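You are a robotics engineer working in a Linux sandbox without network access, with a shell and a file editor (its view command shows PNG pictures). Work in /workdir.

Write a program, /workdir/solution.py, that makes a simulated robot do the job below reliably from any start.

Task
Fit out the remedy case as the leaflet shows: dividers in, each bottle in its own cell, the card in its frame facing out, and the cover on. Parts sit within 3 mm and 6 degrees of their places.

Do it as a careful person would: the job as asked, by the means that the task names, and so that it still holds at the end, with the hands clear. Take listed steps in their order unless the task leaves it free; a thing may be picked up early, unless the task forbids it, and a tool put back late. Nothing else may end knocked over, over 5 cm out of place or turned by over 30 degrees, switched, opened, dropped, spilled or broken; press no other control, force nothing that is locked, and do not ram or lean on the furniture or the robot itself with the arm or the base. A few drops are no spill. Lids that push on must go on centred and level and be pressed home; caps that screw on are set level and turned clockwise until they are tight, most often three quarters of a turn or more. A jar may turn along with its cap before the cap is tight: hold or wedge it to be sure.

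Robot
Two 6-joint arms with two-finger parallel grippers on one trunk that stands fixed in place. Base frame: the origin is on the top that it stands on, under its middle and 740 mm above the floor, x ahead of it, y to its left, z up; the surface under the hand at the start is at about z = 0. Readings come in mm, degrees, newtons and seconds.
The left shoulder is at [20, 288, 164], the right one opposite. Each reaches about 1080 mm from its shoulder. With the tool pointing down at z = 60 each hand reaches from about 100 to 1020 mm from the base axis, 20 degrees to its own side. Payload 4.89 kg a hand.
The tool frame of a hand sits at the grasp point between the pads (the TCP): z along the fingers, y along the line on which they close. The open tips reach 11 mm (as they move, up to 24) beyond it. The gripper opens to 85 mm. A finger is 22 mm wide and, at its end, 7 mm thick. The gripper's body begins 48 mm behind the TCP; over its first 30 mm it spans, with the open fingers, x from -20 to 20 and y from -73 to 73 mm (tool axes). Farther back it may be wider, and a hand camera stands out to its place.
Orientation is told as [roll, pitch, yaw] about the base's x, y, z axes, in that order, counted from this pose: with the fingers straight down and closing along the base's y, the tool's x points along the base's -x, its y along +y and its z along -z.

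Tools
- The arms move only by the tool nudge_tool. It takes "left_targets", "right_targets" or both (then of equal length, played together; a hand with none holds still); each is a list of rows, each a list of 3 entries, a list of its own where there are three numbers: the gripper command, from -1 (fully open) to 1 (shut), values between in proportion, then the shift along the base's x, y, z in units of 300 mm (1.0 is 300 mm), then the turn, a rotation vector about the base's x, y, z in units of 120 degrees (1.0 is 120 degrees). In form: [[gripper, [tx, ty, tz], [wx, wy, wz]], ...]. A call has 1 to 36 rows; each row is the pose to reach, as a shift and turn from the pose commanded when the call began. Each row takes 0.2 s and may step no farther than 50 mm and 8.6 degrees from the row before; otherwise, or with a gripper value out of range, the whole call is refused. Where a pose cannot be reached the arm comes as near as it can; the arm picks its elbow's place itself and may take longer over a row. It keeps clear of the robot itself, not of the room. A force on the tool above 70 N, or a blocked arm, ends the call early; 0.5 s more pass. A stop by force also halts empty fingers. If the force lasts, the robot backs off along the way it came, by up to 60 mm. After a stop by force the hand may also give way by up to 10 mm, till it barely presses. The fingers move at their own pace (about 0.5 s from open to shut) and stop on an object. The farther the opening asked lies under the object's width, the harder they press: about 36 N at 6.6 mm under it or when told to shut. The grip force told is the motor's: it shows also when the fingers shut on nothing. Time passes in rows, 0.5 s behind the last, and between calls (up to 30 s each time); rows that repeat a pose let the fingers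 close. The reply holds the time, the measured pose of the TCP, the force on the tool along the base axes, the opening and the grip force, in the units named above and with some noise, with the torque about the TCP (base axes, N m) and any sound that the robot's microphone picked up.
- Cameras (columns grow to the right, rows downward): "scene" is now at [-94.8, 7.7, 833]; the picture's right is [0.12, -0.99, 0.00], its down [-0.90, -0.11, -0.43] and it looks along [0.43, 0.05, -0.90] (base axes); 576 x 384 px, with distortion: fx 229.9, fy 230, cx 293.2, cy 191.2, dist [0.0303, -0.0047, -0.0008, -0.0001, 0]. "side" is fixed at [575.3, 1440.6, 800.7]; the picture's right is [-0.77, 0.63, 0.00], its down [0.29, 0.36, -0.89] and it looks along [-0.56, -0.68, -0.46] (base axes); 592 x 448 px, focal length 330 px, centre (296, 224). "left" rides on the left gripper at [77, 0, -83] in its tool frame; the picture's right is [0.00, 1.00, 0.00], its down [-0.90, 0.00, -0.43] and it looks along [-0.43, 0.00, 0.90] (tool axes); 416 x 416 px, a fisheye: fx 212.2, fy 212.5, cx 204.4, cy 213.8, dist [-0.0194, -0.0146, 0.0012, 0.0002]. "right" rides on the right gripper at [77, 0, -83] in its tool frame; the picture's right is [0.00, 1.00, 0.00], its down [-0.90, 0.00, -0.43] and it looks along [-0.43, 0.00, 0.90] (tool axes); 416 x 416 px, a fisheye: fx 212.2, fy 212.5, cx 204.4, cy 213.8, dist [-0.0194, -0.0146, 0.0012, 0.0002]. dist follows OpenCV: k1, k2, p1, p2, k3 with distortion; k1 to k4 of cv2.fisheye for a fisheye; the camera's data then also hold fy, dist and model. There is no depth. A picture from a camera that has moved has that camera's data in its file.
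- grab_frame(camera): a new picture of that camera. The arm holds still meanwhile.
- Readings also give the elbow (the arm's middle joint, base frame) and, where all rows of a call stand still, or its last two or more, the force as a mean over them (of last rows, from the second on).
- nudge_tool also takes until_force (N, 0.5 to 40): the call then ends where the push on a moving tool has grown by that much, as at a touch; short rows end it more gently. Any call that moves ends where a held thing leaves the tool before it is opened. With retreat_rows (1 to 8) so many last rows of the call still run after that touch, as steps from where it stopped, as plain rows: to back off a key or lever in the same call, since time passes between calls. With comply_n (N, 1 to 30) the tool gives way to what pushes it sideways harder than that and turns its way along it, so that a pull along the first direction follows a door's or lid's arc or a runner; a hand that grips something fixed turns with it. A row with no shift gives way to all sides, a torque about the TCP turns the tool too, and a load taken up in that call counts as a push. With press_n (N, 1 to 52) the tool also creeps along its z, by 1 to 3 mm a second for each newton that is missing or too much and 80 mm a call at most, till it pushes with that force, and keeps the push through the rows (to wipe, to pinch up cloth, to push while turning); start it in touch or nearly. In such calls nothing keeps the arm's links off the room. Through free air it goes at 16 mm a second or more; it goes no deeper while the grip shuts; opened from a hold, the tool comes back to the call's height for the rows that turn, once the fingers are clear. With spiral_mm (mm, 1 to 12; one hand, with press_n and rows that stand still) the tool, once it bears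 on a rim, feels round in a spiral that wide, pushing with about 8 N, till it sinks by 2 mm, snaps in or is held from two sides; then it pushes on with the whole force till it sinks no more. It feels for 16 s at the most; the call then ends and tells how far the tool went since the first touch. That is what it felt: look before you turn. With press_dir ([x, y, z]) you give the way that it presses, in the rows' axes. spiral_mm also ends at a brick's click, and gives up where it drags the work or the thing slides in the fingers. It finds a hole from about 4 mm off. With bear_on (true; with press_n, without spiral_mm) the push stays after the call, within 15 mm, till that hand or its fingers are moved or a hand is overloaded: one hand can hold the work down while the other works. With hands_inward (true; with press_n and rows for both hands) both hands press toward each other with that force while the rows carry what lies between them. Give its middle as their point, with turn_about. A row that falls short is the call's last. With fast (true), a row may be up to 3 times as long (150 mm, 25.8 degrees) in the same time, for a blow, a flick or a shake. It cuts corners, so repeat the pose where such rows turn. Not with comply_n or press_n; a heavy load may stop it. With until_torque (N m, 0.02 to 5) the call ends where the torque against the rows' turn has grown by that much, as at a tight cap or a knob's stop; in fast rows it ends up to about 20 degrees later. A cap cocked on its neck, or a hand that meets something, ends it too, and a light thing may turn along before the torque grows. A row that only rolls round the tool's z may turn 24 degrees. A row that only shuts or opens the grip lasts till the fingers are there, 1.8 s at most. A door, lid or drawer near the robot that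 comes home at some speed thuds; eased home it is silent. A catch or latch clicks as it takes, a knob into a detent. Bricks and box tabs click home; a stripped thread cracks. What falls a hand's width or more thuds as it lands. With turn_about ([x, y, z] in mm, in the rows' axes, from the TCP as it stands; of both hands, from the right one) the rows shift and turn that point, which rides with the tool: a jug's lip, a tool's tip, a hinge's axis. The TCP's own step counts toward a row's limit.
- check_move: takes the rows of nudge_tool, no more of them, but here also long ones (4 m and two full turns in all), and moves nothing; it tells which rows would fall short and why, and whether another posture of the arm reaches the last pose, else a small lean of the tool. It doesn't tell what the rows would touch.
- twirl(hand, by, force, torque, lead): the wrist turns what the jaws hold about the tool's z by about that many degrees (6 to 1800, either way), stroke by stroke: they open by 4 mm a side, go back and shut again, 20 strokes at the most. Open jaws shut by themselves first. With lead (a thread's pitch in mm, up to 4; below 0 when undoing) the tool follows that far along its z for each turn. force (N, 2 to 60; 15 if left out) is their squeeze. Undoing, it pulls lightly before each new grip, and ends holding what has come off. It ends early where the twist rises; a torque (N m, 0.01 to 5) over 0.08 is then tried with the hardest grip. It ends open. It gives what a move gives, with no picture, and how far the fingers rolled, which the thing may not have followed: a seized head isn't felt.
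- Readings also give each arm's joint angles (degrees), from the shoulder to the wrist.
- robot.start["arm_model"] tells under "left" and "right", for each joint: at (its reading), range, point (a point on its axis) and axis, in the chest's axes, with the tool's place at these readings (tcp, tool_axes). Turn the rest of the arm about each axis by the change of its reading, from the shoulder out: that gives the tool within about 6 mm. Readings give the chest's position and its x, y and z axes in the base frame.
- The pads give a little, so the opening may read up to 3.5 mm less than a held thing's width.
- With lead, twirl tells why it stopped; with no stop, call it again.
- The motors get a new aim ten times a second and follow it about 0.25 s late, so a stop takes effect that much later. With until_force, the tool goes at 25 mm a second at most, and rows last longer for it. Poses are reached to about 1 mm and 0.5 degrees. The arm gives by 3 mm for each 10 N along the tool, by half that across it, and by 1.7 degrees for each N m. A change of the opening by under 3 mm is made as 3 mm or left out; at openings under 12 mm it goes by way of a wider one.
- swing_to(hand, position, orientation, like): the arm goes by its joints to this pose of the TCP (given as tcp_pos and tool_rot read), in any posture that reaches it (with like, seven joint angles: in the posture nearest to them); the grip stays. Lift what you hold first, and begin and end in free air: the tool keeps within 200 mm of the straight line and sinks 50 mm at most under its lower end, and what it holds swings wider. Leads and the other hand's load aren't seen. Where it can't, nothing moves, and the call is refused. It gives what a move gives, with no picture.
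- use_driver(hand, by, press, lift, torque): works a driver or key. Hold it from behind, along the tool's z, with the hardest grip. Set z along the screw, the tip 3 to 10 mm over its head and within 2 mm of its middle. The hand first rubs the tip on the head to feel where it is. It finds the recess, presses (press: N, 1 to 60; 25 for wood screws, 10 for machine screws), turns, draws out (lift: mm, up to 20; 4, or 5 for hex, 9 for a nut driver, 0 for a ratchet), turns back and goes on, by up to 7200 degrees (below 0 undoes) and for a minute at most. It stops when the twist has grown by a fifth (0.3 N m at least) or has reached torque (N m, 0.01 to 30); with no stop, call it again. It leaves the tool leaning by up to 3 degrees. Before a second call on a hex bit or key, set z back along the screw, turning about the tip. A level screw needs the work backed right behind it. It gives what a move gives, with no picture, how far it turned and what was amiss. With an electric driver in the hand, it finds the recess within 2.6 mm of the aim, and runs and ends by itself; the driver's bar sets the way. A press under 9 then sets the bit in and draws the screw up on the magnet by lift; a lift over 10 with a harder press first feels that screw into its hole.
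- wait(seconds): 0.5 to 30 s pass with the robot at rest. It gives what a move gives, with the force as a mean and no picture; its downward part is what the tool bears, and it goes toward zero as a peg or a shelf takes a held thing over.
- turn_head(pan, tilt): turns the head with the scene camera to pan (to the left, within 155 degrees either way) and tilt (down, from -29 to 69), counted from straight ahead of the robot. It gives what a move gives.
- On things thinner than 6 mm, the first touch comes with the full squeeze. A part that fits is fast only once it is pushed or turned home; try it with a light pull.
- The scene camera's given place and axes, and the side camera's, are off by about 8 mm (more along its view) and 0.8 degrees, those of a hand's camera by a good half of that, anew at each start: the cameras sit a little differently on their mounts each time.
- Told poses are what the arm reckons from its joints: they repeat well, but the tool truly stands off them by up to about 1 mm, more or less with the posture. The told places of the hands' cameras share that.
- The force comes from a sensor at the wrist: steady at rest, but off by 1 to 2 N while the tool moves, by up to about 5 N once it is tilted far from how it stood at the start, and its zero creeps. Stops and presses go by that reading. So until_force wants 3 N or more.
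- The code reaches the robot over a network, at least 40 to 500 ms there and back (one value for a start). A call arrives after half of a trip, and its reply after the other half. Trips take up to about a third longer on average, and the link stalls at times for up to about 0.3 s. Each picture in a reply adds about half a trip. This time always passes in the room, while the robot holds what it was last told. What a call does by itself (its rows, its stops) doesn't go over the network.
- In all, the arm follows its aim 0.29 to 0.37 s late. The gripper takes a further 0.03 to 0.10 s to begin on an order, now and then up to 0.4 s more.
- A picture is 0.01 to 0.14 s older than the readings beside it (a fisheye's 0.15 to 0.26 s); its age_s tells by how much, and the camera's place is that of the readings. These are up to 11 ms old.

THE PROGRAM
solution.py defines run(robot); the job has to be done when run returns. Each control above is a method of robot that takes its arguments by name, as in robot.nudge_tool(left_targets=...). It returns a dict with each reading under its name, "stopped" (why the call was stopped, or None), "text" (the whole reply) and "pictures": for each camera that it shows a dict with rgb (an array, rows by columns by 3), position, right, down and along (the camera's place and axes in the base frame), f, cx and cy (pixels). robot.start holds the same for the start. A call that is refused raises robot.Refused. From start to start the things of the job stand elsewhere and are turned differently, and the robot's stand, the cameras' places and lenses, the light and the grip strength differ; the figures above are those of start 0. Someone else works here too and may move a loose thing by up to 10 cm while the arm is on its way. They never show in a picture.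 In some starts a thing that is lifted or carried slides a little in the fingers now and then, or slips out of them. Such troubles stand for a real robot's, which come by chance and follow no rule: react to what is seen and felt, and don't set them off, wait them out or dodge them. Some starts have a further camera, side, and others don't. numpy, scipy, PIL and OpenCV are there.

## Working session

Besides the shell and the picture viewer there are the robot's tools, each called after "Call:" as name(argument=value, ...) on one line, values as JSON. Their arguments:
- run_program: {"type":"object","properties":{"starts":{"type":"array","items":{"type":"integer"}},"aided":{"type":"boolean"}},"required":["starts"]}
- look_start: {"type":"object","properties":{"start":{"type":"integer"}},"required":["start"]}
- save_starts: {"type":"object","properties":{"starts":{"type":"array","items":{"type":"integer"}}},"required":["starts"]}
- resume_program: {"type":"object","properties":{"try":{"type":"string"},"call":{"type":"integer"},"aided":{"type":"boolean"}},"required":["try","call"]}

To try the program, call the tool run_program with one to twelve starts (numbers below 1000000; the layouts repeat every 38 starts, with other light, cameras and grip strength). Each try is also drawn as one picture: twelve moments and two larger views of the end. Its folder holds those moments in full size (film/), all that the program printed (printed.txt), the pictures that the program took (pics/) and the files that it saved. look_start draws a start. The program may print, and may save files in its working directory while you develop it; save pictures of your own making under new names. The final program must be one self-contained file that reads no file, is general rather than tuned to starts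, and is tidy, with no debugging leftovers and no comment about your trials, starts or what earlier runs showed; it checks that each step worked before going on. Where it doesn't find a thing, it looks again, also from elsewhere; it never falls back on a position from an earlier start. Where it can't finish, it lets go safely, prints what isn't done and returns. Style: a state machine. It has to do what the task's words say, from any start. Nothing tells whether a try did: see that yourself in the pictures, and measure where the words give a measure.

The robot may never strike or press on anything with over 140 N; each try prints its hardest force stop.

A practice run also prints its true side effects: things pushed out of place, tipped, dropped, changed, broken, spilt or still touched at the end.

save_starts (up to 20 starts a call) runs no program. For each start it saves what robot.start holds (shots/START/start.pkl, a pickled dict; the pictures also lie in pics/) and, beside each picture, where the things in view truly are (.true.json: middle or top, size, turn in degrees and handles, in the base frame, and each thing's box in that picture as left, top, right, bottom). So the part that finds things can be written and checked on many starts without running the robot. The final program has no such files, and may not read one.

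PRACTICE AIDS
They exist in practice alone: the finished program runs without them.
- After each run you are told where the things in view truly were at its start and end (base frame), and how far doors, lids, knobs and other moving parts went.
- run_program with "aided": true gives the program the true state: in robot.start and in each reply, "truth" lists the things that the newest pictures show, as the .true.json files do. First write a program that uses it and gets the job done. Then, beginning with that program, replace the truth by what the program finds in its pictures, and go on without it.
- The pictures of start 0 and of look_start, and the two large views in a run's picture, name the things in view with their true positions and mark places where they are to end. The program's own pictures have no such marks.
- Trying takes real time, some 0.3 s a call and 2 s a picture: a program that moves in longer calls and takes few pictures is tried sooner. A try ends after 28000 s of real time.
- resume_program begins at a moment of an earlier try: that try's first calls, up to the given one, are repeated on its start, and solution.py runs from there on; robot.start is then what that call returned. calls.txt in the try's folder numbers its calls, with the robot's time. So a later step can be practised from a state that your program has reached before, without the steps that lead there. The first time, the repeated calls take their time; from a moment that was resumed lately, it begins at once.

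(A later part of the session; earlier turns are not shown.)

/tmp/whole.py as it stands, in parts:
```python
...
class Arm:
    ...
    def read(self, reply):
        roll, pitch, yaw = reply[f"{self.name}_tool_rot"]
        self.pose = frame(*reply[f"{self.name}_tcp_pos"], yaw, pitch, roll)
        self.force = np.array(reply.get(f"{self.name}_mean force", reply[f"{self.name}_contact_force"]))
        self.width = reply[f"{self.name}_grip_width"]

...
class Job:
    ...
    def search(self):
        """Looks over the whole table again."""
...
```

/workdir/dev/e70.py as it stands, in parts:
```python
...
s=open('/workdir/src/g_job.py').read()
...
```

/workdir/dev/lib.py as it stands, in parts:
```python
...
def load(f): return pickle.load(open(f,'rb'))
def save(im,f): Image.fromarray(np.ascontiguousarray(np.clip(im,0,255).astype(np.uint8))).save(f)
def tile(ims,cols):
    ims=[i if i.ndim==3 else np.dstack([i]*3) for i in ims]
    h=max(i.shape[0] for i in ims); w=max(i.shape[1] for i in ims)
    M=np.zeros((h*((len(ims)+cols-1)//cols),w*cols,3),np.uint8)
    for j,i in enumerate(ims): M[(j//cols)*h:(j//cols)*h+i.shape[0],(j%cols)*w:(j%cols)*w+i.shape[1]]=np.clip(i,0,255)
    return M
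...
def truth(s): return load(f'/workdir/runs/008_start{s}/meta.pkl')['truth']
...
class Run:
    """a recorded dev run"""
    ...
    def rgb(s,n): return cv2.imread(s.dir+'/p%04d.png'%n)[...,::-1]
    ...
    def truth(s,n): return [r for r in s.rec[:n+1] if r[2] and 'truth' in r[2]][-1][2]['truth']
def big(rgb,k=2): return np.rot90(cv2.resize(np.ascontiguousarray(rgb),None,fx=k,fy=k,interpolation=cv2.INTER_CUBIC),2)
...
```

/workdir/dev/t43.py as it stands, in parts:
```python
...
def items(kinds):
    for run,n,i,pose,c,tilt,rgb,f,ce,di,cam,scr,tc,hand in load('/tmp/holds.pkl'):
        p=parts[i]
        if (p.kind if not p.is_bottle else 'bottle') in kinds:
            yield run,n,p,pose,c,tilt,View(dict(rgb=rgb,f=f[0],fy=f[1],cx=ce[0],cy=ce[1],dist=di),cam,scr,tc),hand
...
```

```bash
cd /workdir; sed -n 300,392p src/g_job.py; python3 dev/log.py 038_start107 70 140 | grep -v '^fit \(fit_in\|nlarg\|see_case\)' | cut -c1-220 | head -100
```

```text
        for index, (yaw, pitch) in enumerate(options):
            hold = hold_on(part, yaw, pitch)
            radius, _, twist = arm.posture(part.pose @ hold)
            if arm.reaches(part.pose @ hold):
                slant = index if is_lying(part.pose) else max(pitch / 8, -pitch / 4)
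                cost = abs(twist) / 60 + slant + 3 * (arm is not self.arm) + max(radius - 700, 0) / 30
                heapq.heappush(queue, (cost, index, False, hold))
        while queue:
            cost, index, has_room, hold = heapq.heappop(queue)
            hand = part.pose @ hold
            start = at_least(hand, TRAVEL_Z + hold[2, 3])
            if not has_room:
                room = self.room(arm, hand, opening_to_take(part), part)
                if room >= LEAST_ROOM:
                    cost += AMPLE_ROOM - room + 15 * (not self.is_passable(arm, start, hold))
                    heapq.heappush(queue, (cost, index, True, hold))
                continue
            for last in self.endings(arm, hold):
                end = at_least(last, TRAVEL_Z + hold[2, 3])
                can_look = any(self.is_passable(arm, pose, hold) for pose in lookouts(part, end))
                if way := can_look and next(self.ways(arm, start, end, hold, (60, 0, 130)), None):
                    yield cost, hold, [hand, start, *thinned(way), last]
                    if part.is_bottle:
                        break

    def reach_part(self, is_direct):
        """Brings a hand over the part. The arms take turns at trying a number of holds."""
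        self.is_direct = is_direct
        options = {arm: self.grips(arm) for arm in self.arms}
        for count in (1, 6, 12, 25, 25):
            batches = [(list(itertools.islice(options[arm], count)), arm) for arm in self.arms]
            for batch, arm in sorted((entry for entry in batches if entry[0]), key=lambda entry: entry[0][0][0]):
                for _, hold, poses in batch:
                    if self.travel(arm, at_least(poses[0], CRUISE_Z), poses):
                        self.hold = hold
                        return True
        return False

    def approach(self):
        part, expected = self.part, self.part.pose
        is_reached = not is_lying(expected) and self.reach_part(is_direct=True)
        if not is_reached and not (part.is_bottle and self.reach_part(is_direct=False)):
            part.delays += 1
            if part.delays > 1:
                self.scene.doubt(part)
            is_hemmed_in = part is self.scene.card and part.in_rack is not None and part.delays == 2
            return Step.MAKE_ROOM if is_hemmed_in else Step.SEARCH
        arm, hold = self.arm, self.hold
        arm.set_opening(opening_to_take(part))
        views = [arm.look()]
        if part is self.scene.card or part.may_lean:
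            views += map(arm.view, self.snaps_from(arm, [arm.aim @ frame(y=side * 55) for side in (1, -1)]))
        if not self.scene.see_part(views, part):
            return Step.SEARCH
        if gap_between(expected, part.pose) > 10 or is_lying(expected) != is_lying(part.pose):
            return Step.CHOOSE
        if part.is_bottle and not is_lying(part.pose):
            part.pose, self.hold = frame(*part.pose[:3, 3], yaw_of(expected @ hold)), frame(yaw=-yaw_of(hold)) @ hold
        return Step.GRASP if self.room(arm, part.pose @ self.hold, arm.opening, part) >= LEAST_ROOM - 1 else Step.CHOOSE

    def make_room(self):
        """Slides the rack a little way out from an arm's base, where no hand can get at the card."""
        scene = self.scene
        outward = unit(min((scene.card.pose[:2, 3] - arm.base for arm in self.arms), key=norm))
        others = [thing for thing in scene.obstacles(scene.card) if thing[0] is not RACK_BODY]
        for turn, arm, yaw in itertools.product((0, 35, -35), self.arms, (90, -90)):
            racks = [scene.rack, shifted(scene.rack, apply(frame(yaw=turn), [*outward * RACK_SHIFT, 0]))]
            start, end = hands = [rack @ RACK_HOLD @ frame(yaw=yaw) for rack in racks]
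            room = min(clearance(RACK_BODY, racks[1], others),
                       *(clearance(hand_body(RACK_OPENING), hand, others) for hand in hands))
            if room >= LEAST_ROOM and arm.reaches(start) and self.travel(arm, at_least(start, CRUISE_Z), hands):
                arm.set_opening(RACK_OPENING)
                if arm.follow([raised(start, 25)]) and arm.follow([start], 5, until_force=6):
                    arm.set_opening(0)
                    if abs(arm.width - RAILS_WIDTH) < 4:
                        arm.follow([end], 5, until_force=15)
                    arm.set_opening(RACK_OPENING)
                self.rise()
                break
        return Step.SEARCH

    def rise(self):
        self.arm.follow([at_least(self.arm.aim, CRUISE_Z)])

    def is_held(self):
        return self.arm.width > min(self.part.width / 3, 3)

    def is_gripped(self):
        """Whether the fingers are as far apart as the part is wide where they should hold it."""
        return abs(self.arm.width - self.part.width + 0.5) < (1.0 if self.part.width < 6 else 4)

    def grasp(self):
        arm, part = self.arm, self.part
#70 156s l rows 26 uf9} pos [180.4,76.6,45.3] rot [0.2,24.1,-94.8] F [0.4,0.7,0.6] T [-0.09,0.01,-0.01] w 4 STOP stopped in row 23 (left hand): the force on the tool changed by as much as was asked; the commanded pose no
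RELEASE long divider 1
#71 157s l rows 3  pos [181.7,76.9,45.2] rot [0.2,24.1,-94.8] F [0.4,0.5,-0.1] T [-0.08,0.02,0.04] w 16.7
#72 159s l rows 6  pos [181.3,76.6,159.9] rot [0.2,24.1,-94.8] F [0,0.5,-1.3] T [-0.02,-0.04,-0.01] w 16.7
CHECK long divider 1
#73 pic
fit offset_in_case q 0.91 n 104 at [180.4,82.7,8,0,0,84.4] moved [0.1,-0,0,0,0,-0]
#74 161s l rows 3  pos [181.3,76.6,159.7] rot [0.2,24.1,-94.8] F [0.1,0.5,-1.4] T [-0.01,-0.03,0] w 0
#75 163s l rows 3  pos [181.7,76.4,110.2] rot [0.1,24.2,-94.8] F [0.4,0.2,-0.8] T [-0.02,0.02,0.02] w 0
#76 167s l rows 18 uf6} pos [181.5,76.8,66] rot [0.2,24.2,-94.8] F [0.2,0.7,2.9] T [-0.02,0.02,0.02] w 0
#77 168s l rows 4  pos [181.2,76.8,170] rot [0.2,24.1,-94.8] F [0.1,0.8,-1.3] T [-0.06,0,0] w 0
CHOOSE
APPROACH long divider 2
#79 173s l rows 12  pos [299.3,357.2,159.6] rot [0,24.1,-69] F [0,0.2,-1] T [-0.02,-0.01,0.03] w 0
#80 174s l rows 3  pos [300,358,159.5] rot [0,24.1,-69] F [0.1,0.3,-0.9] T [-0.05,-0.01,0.02] w 20.7
#81 pic
fit see_rack q 0.95 n 312 at [262.9,350.7,0,0,0,-69] moved [0.3,-0.6,0,0,0,-0]
GRASP long divider 2
#82 177s l rows 5  pos [299.5,357.4,72.5] rot [0,24.2,-69] F [0.1,0.8,-0.9] T [-0.1,0.01,0.04] w 20.7
#83 179s l rows 7 uf6} pos [299.4,357.4,43.7] rot [0,24.1,-69] F [0,1,-0.5] T [-0.13,-0.03,0.04] w 20.7
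#84 180s l rows 3  pos [299.4,357.4,43.7] rot [0,24.1,-69] F [-0.3,0.9,-0.4] T [-0.13,-0.07,0.03] w 4
#85 pic
held long divider [2.5,0.1,-22.7] tilt 0
fit see_hold q 0.88 n 82 at [296.9,362.7,6,-0,0.1,-69.4] moved [1.2,-0.5,0,0,0,-0.4]
CARRY long divider 2
#86 183s l rows 10  pos [299,357.1,136] rot [0.1,24,-69] F [0,0.6,-1.6] T [-0.03,0.01,0.02] w 0 STOP stopped in row 7 (left hand): the held thing left the tool; the commanded pose is now the measured one
RECOVER long divider 2
#87 184s l rows 3  pos [299.1,357.1,135.9] rot [0,24.1,-69] F [0,0.7,-1.4] T [-0.06,-0.02,0.02] w 16.7
#88 185s l rows 2  pos [298.9,357.2,160.3] rot [0,24.1,-69] F [0,0.6,-1.1] T [-0.04,0,0.04] w 16.7
CHOOSE
SEARCH long divider 2
#90 189s l rows 13  pos [329.6,279.8,329.8] rot [0.1,10.1,0.2] F [-0.2,0.1,-0.8] T [0.01,0,0.01] w 16.7
#91 pic
#93 192s l rows 7  pos [470,280.4,300] rot [0,0.1,0.1] F [-0.7,-0.4,0.1] T [0.06,-0.13,-0.01] w 16.7
#94 pic
#96 194s l rows 9  pos [469.6,59.8,300] rot [0.1,0.1,0.1] F [0,0.5,-0.3] T [-0.03,0,0] w 16.7
#97 pic
#99 197s l rows 7  pos [330.2,60,330.1] rot [0.1,9.9,0.1] F [0.3,0.2,-0.2] T [-0.02,0.04,0.04] w 16.7
#100 pic
#102 201s l rows 13  pos [449.6,286.4,600.5] rot [-0.1,-0.2,-0.2] F [-0.3,-0.5,-0.5] T [0.1,-0.08,-0.01] w 16.7
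#104 204s r rows 11  pos [329.8,-329.9,330] rot [0.1,10.2,0.1] F [1.2,0.2,0.6] T [-0.02,0.17,-0.01] w 85.1
#105 pic
#107 206s r rows 7  pos [470.2,-329.9,299.6] rot [-0.1,0.1,0.1] F [0.6,0.4,0.8] T [-0.07,0.1,0] w 85.1
#108 pic
#110 209s r rows 8  pos [469.7,-129.6,300.2] rot [0.1,0.1,0.1] F [0.2,0.2,0.6] T [-0.04,0.03,-0.01] w 85.1
#111 pic
#113 212s r rows 7  pos [329.7,-129.9,330.1] rot [0.2,9.9,0] F [0.4,0.9,1.1] T [-0.11,0.05,0.02] w 85.1
#114 pic
fit see_rack q 0.53 n 1829 at [264.2,351.4,0,0,0,-68.7] moved [-0.1,1.5,0,0,0,0.3]
cpu 27
CHOOSE
APPROACH long divider 2
#116 242s r rows 12  pos [449.6,-285.9,600] rot [0.1,0.1,0.1] F [-0.4,0.7,0.2] T [-0.1,-0.05,-0.01] w 85.1
#118 246s l rows 15  pos [297.6,364.6,160.2] rot [0.1,0.1,-68.7] F [0.2,-0.5,-0.1] T [0.1,0.03,0.03] w 16.7
#119 247s l rows 3  pos [297.6,364.5,160.2] rot [0.1,0.1,-68.7] F [0,-0.5,0.1] T [0.1,0,0.02] w 38
#120 pic
#122 249s l rows 5  pos [348.9,384.6,159.6] rot [0.1,0.1,-68.7] F [-0.4,-0.3,0] T [0.06,-0.08,0] w 38
#123 pic
fit see_rack q 0.53 n 858 at [263.4,350.8,0,0,0,-69] moved [0.2,-0.9,0,0,0,-0.3]
fit see_part q 0.33 n 276 at [293,363.5,5.5,-7.2,0.1,-66.7] moved [-1.2,-3.8,-0.5,-7.2,0.1,2.3]
fit see_part q 0.13 n 257 at [300.3,360,6.8,-15.4,0.2,-68.5] moved [4.7,1.3,1.4,9.6,-0,0.6]
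fit see_part q 0.33 n 326 at [298.1,361.3,2.9,38.5,-1.4,-66.7] moved [2.7,-1.2,-2.9,13.5,-0.3,2.7]
fit see_part q 0.30 n 289 at [288.7,373.1,4.7,-7.7,0.2,-66.7] moved [-1.7,-4.4,-1.3,-7.7,0.2,2.3]
fit see_part q 0.17 n 278 at [294.9,375.3,5.5,-14.9,0.4,-68] moved [-1.6,2.1,0.4,10.1,-0.1,1]
fit see_part q 0.21 n 315 at [294.2,369.2,11.3,20.3,-1,-66.7] moved [3.9,1.6,5.1,-4.7,0.1,2.6]
fit see_part q 0.33 n 268 at [296.9,355.3,6.5,-6.7,0.1,-66.6] moved [-2.2,-3.1,0.5,-6.7,0.1,2.4]
fit see_part q 0.21 n 269 at [301.7,356.2,4.9,-14.9,0.2,-68.6] moved [-1.3,2,-0.3,10.1,-0,0.5]
fit see_part q 0.28 n 311 at [298.2,360.7,7.9,28.6,-1.2,-66.7] moved [-6.8,0.8,1.7,3.6,-0.1,2.6]
cpu 14.5
SEARCH long divider 2
#125 267s l rows 13  pos [329.7,329.6,329.8] rot [0,10.2,-0.1] F [-0.2,0.5,-0.8] T [-0.06,0.01,0.03] w 38
#126 pic
#128 269s l rows 7  pos [470.2,330.1,300.2] rot [-0.2,-0.2,-0.1] F [-0.8,-0.1,0] T [0.02,-0.13,-0.02] w 38
#129 pic
#131 272s l rows 9  pos [470,109.9,299.9] rot [-0.2,-0.2,-0.1] F [-0.4,0.1,0.5] T [-0.02,-0.05,0] w 38
#132 pic
#134 275s l rows 7  pos [330.3,110.3,330.5] rot [-0.1,9.9,-0.1] F [0.2,0.2,0] T [0,0.05,0] w 38
#135 pic
#137 278s l rows 12  pos [450.1,286.2,599.7] rot [0.1,0.2,0] F [-0.2,-0.5,0] T [0.09,-0.04,0.01] w 38
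#139 281s r rows 11  pos [329.7,-279.8,329.7] rot [0.1,9.9,0] F [1,0.1,0.9] T [0.01,0.14,0] w 85.1
#140 pic
```

```bash
cd /workdir/dev; cat > /tmp/a.py <<'E'
from lib import *
r=Run('038_start107')
save(tile([big(r.rgb(120)),big(r.rgb(123))],2),'/workdir/v/a107.png')
for t in r.truth(123):
    if 'divider' in str(t.get('name')) or 'rack' in str(t.get('name')) or 'card' in str(t.get('name')): print({k:v for k,v in t.items() if k!='box'})
E
PYTHONPATH=. python3 /tmp/a.py
```

```text
Traceback (most recent call last):
  File "/tmp/a.py", line 1, in <module>
    from lib import *
  File "/workdir/dev/lib.py", line 6, in <module>
    from whole import *
  File "/tmp/whole.py", line 17, in <module>
    import cv2
ModuleNotFoundError: No module named 'cv2'
```

View /workdir/v/a107.png

```text
The path /workdir/v/a107.png does not exist. Please provide a valid path.
```

```bash
cd /workdir/dev; cp /tmp/a.py t_a.py; python3 t_a.py
```

```text
{'name': 'long divider', 'centre': [285.0, 355.0, 20.0], 'size': [179.0, 4.0, 32.0], 'yaw': -66.0, 'tilt': 90, 'foot_top_z': [18.0, 22.0]}
{'name': 'long divider', 'centre': [181.0, 83.0, 24.0], 'size': [179.0, 4.0, 32.0], 'yaw': 85.0, 'tilt': 0, 'foot_top_z': [8.0, 40.0]}
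{'name': 'short divider', 'centre': [197.0, 325.0, 22.0], 'size': [135.0, 4.0, 32.0], 'yaw': -69.0, 'tilt': 0, 'foot_top_z': [6.0, 38.0]}
{'name': 'short divider', 'centre': [230.0, 338.0, 22.0], 'size': [135.0, 4.0, 32.0], 'yaw': -69.0, 'tilt': 0, 'foot_top_z': [6.0, 38.0]}
{'name': 'short divider', 'centre': [262.0, 351.0, 22.0], 'size': [135.0, 4.0, 32.0], 'yaw': -69.0, 'tilt': 8, 'foot_top_z': [6.0, 38.0]}
```

View /workdir/v/a107.png

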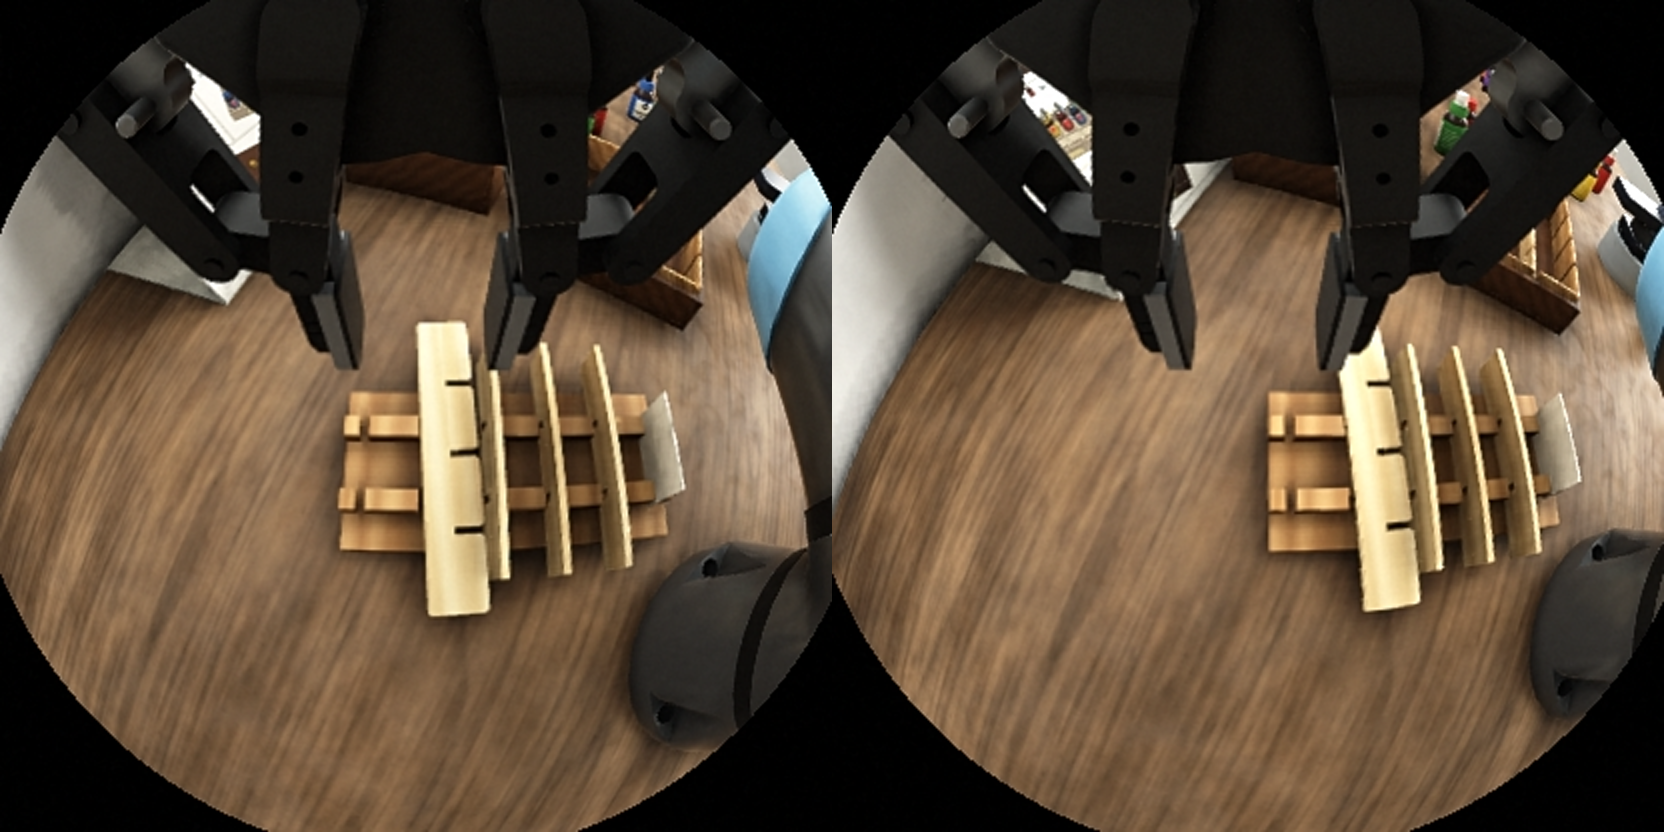

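```bash
cd /workdir; cat dev/tail.py; cat > dev/slips.py <<'E'
import glob,pickle,os,sys
for d in sorted(glob.glob('/workdir/runs/0[1-9]*')):
    f=d+'/rec.pkl'
    if not os.path.exists(f): continue
    try: rec,states=pickle.load(open(f,'rb'))
    except Exception as e: continue
    for n,r in enumerate(rec):
        if r[2] and r[2].get('stopped') and 'left the tool' in str(r[2]['stopped']):
            st=[s for s in states if s[0]<=n]
            h='left' if 'left_targets' in r[1] else 'right'
            print(os.path.basename(d),n,st[-1][1] if st else None,[round(v) for v in r[2][h+'_tcp_pos']],len(r[1][h+'_targets']))
E
timeout 500 python3 dev/slips.py
```

```text
# ======================================================== development only
import pickle, sys, time, traceback, warnings
warnings.filterwarnings("ignore", "Gimbal")
_LOG = open("log.txt", "w")
_REC = []
def _log(*a):
    _LOG.write(" ".join(str(x) for x in a) + "\n"); _LOG.flush()
def _six(T):
    if T is None: return None
    return np.round(np.r_[T[:3, 3], Rotation.from_matrix(T[:3, :3]).as_euler("xyz", degrees=True)], 1).tolist()
class _Spy:
    def __init__(s, robot):
        s.r, s.start, s.Refused, s.n, s.job, s.truth = robot, robot.start, robot.Refused, 0, None, {}
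        _REC.append(("start", {}, {k: v for k, v in robot.start.items() if k != "pictures"}))
    def __getattr__(s, name):
        def call(**kw):
            s.n += 1
            try:
                reply = getattr(s.r, name)(**kw)
            except s.r.Refused as e:
                _log("  #%d %s REFUSED %s" % (s.n, name, e)); _REC.append((name, kw, None)); raise
            lean = {k: v for k, v in reply.items() if k != "pictures"}
            if reply.get("pictures"):
                lean["pictures"] = {c: {k: v for k, v in p.items() if k != "rgb"} for c, p in reply["pictures"].items()}
                for c, p in reply["pictures"].items():
                    cv2.imwrite("p%04d.png" % s.n, np.ascontiguousarray(p["rgb"][..., ::-1]))
            _REC.append((name, kw, lean))
            h = "left" if "left_targets" in kw else "right"
            if name == "nudge_tool":
                extra = {k: v for k, v in kw.items() if "targets" not in k}
                _log("  #%d %.0fs %s rows %d %s pos %s rot %s F %s T %s w %s %s" % (s.n, reply["time_s"], h[0], len(kw[h + "_targets"]), extra or "", reply[h + "_tcp_pos"], reply[h + "_tool_rot"],
                     reply[h + "_contact_force"], reply[h + "_wrist_torque"], reply[h + "_grip_width"], ("STOP " + reply["stopped"]) if reply["stopped"] else ""),
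                     *["%s=%s" % (k, v) for k, v in reply.items() if "sound" in k or "heard" in k or "micro" in k])
            elif name == "check_move":
                if any("short" in k for k in reply): _log("  #%d check fails: %s" % (s.n, reply["text"][:300].replace("\n", " ")))
            else:
                _log("  #%d %s" % (s.n, name))
            if name == "grab_frame" and "truth" in reply and s.job and s.job.holding:
                a = s.job.arm; near = min(reply["truth"], key=lambda t: norm(apply(a.pose, [0, 0, -30]) - t["centre"]))
                if norm(apply(inv(a.pose), near["centre"])[:2]) < 25: _log("     held", near["name"][:14], np.round(apply(inv(a.pose), near["centre"]), 1).tolist(), "tilt", near["tilt"])
            if "truth" in reply:
                for i, t in enumerate(reply["truth"]):
                    if "divider" in t["name"]: continue
                    old = s.truth.get(t["name"])
                    own = s.job and s.job.holding and norm(s.job.arm.pose[:2, 3] - t["centre"][:2]) < 40 and t["centre"][2] > 30 and "case" not in t["name"]
                    if old and not own and norm(np.subtract(old["centre"], t["centre"])) > 1.8:
                        _log("     TRUTH %s %s yaw %s -> %s yaw %s tilt %s" % (t["name"], old["centre"], old["yaw"], t["centre"], t["yaw"], t["tilt"]))
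                    s.truth[t["name"]] = t
            return reply
        return call
_fit_model = fit_model
def fit_model(views, models, pose, *a, **k):
    fit = _fit_model(views, models, pose, *a, **k)
    f = sys._getframe(1)
    while f.f_code.co_name in ("<listcomp>", "best_fit", "fit_case", "<genexpr>"): f = f.f_back
    _log("     fit %s q %.2f n %d at %s moved %s" % (f.f_code.co_name, fit.quality, fit.count, _six(fit.pose), _six(inv(pose) @ fit.pose)))
    return fit
def _trace(name):
    inner = getattr(Job, name)
    def outer(self):
        t = time.process_time()
        _log("%s %s" % (name.upper(), self.part.name if self.part and name != "choose" else ""))
        _STATES.append((self.arm.robot.n, name, pickle.dumps(_state(self))))
        step = inner(self)
        if time.process_time() - t > 6: _log("     cpu %.1f" % (time.process_time() - t))
        if name == "check" and STOP_AFTER and self.part.name == STOP_AFTER: return Step.DONE
        return step
    setattr(Job, name, outer)
_STATES = []
def _state(job):
    sc = job.scene
    return dict(parts=[{k: v for k, v in vars(p).items() if k not in ("looks", "body", "boxes")} for p in sc.parts],
                scene={k: v for k, v in vars(sc).items() if k not in ("parts", "card", "cover", "bottles")},
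                arms=[{k: v for k, v in vars(a).items() if k != "robot"} for a in job.arms], arm=job.arms.index(job.arm),
                part=sc.parts.index(job.part) if job.part else None,
                job={k: v for k, v in vars(job).items() if k not in ("arms", "arm", "scene", "part")})
def _restore(job, st):
    for p, d in zip(job.scene.parts, st["parts"]): vars(p).update({k: v for k, v in d.items() if k in ("pose", "fitted", "tries", "in_rack", "origin") or k not in vars(p)})
    vars(job.scene).update(st["scene"])
    for a, d in zip(job.arms, st["arms"]): vars(a).update(d)
    job.arm = job.arms[st["arm"]]; job.part = job.scene.parts[st["part"]] if st["part"] is not None else None
    vars(job).update(st["job"])
for _s in Step:
    if _s is not Step.DONE: _trace(_s.name.lower())
STOP_AFTER = None
RESUME = None
#OPTIONS
def run(robot):
    t0 = time.time(); job = None
    if RESUME:
        n, name, blob = RESUME
        robot.start.update({k: v for k, v in RESUME_START.items() if k not in robot.start})
    spy = _Spy(robot)
    try:
        job = spy.job = Job(spy)
        if RESUME:
            spy.n = n; _restore(job, pickle.loads(blob)); step = Step[name.upper()]
            while step is not Step.DONE: step = getattr(job, step.name.lower())()
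        else:
            job.run()
    except Exception:
        _log(traceback.format_exc()); print(traceback.format_exc()[-600:])
    pickle.dump((_REC, _STATES), open("rec.pkl", "wb"))
    print("calls", spy.n, "real %.0f cpu %.0f" % (time.time() - t0, time.process_time()), "tries", "".join(str(min(p.tries, 9)) for p in job.scene.parts))
015_start5 438 carry [543, -274, 118] 3
020_start17 452 recover [483, 150, 147] 3
020_start32 335 recover [170, -20, 118] 3
021_start3 345 recover [451, -44, 208] 15
021_start34 107 recover [261, 298, 83] 3
021_start36 441 recover [312, -430, 208] 20Traceback (most recent call last):
  File "/workdir/dev/slips.py", line 11, in <module>
    print(os.path.basename(d),n,st[-1][1] if st else None,[round(v) for v in r[2][h+'_tcp_pos']],len(r[1][h+'_targets']))
                                                                                                     ~~~~^^^^^^^^^^^^^^
KeyError: 'right_targets'
```

```bash
cd /workdir; cat > dev/slips.py <<'E'
import glob,pickle,os,sys,re
for d in sorted(glob.glob('/workdir/runs/0[2-9]*')):
    f=d+'/log.txt'
    if not os.path.exists(f): continue
    L=open(f).read().split('\n'); state=None; 
    for i,l in enumerate(L):
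        if re.match(r'^[A-Z_]+ ',l):
            if l.startswith('RECOVER'):
                prev=[x for x in L[:i] if ' rows ' in x][-1]
                m=re.search(r'#(\d+).*pos (\[.*?\])',prev)
                nxt=[x.split()[0][:2] for x in L[i+1:] if re.match(r'^[A-Z_]+ ',x) and not x.startswith('CHOOSE')][:10]
                out=open(d+'/printed.txt').read().split('\n')[0][:40] if os.path.exists(d+'/printed.txt') else ''
                print(os.path.basename(d),state,m.group(1),m.group(2),' '.join(nxt),'|',out)
            state=l
E
timeout 500 python3 dev/slips.py
```

```text
020_start17 CARRY cover 452 [483.3, 150.0, 146.6] SE AP AP GR CA IN RE CH FI | The case is fitted out.
020_start32 CARRY blue pill bottle 335 [169.6, -19.5, 117.9] SE AP GR CA IN RE CH AP GR CA | The case is fitted out.
021_start3 CARRY blue pill bottle 345 [450.9, -43.9, 208.4] SE SE AP SE SE SE AP SE SE FI | Not done: blue pill bottle, green pill b
021_start34 CARRY short divider 1 107 [261.4, 298.2, 83.4] SE SE SE SE SE SE SE FI | Not done: short divider 1, short divider
021_start36 CARRY green pill bottle 441 [312.0, -429.9, 208.4] SE AP GR CA IN RE CH AP GR CA | The case is fitted out.Traceback (most recent call last):
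  File "/workdir/dev/slips.py", line 9, in <module>
    prev=[x for x in L[:i] if ' rows ' in x][-1]
         ~~~~~~~~~~~~~~~~~~~~~~~~~~~~~~~~~~~^^^^
IndexError: list index out of range
```

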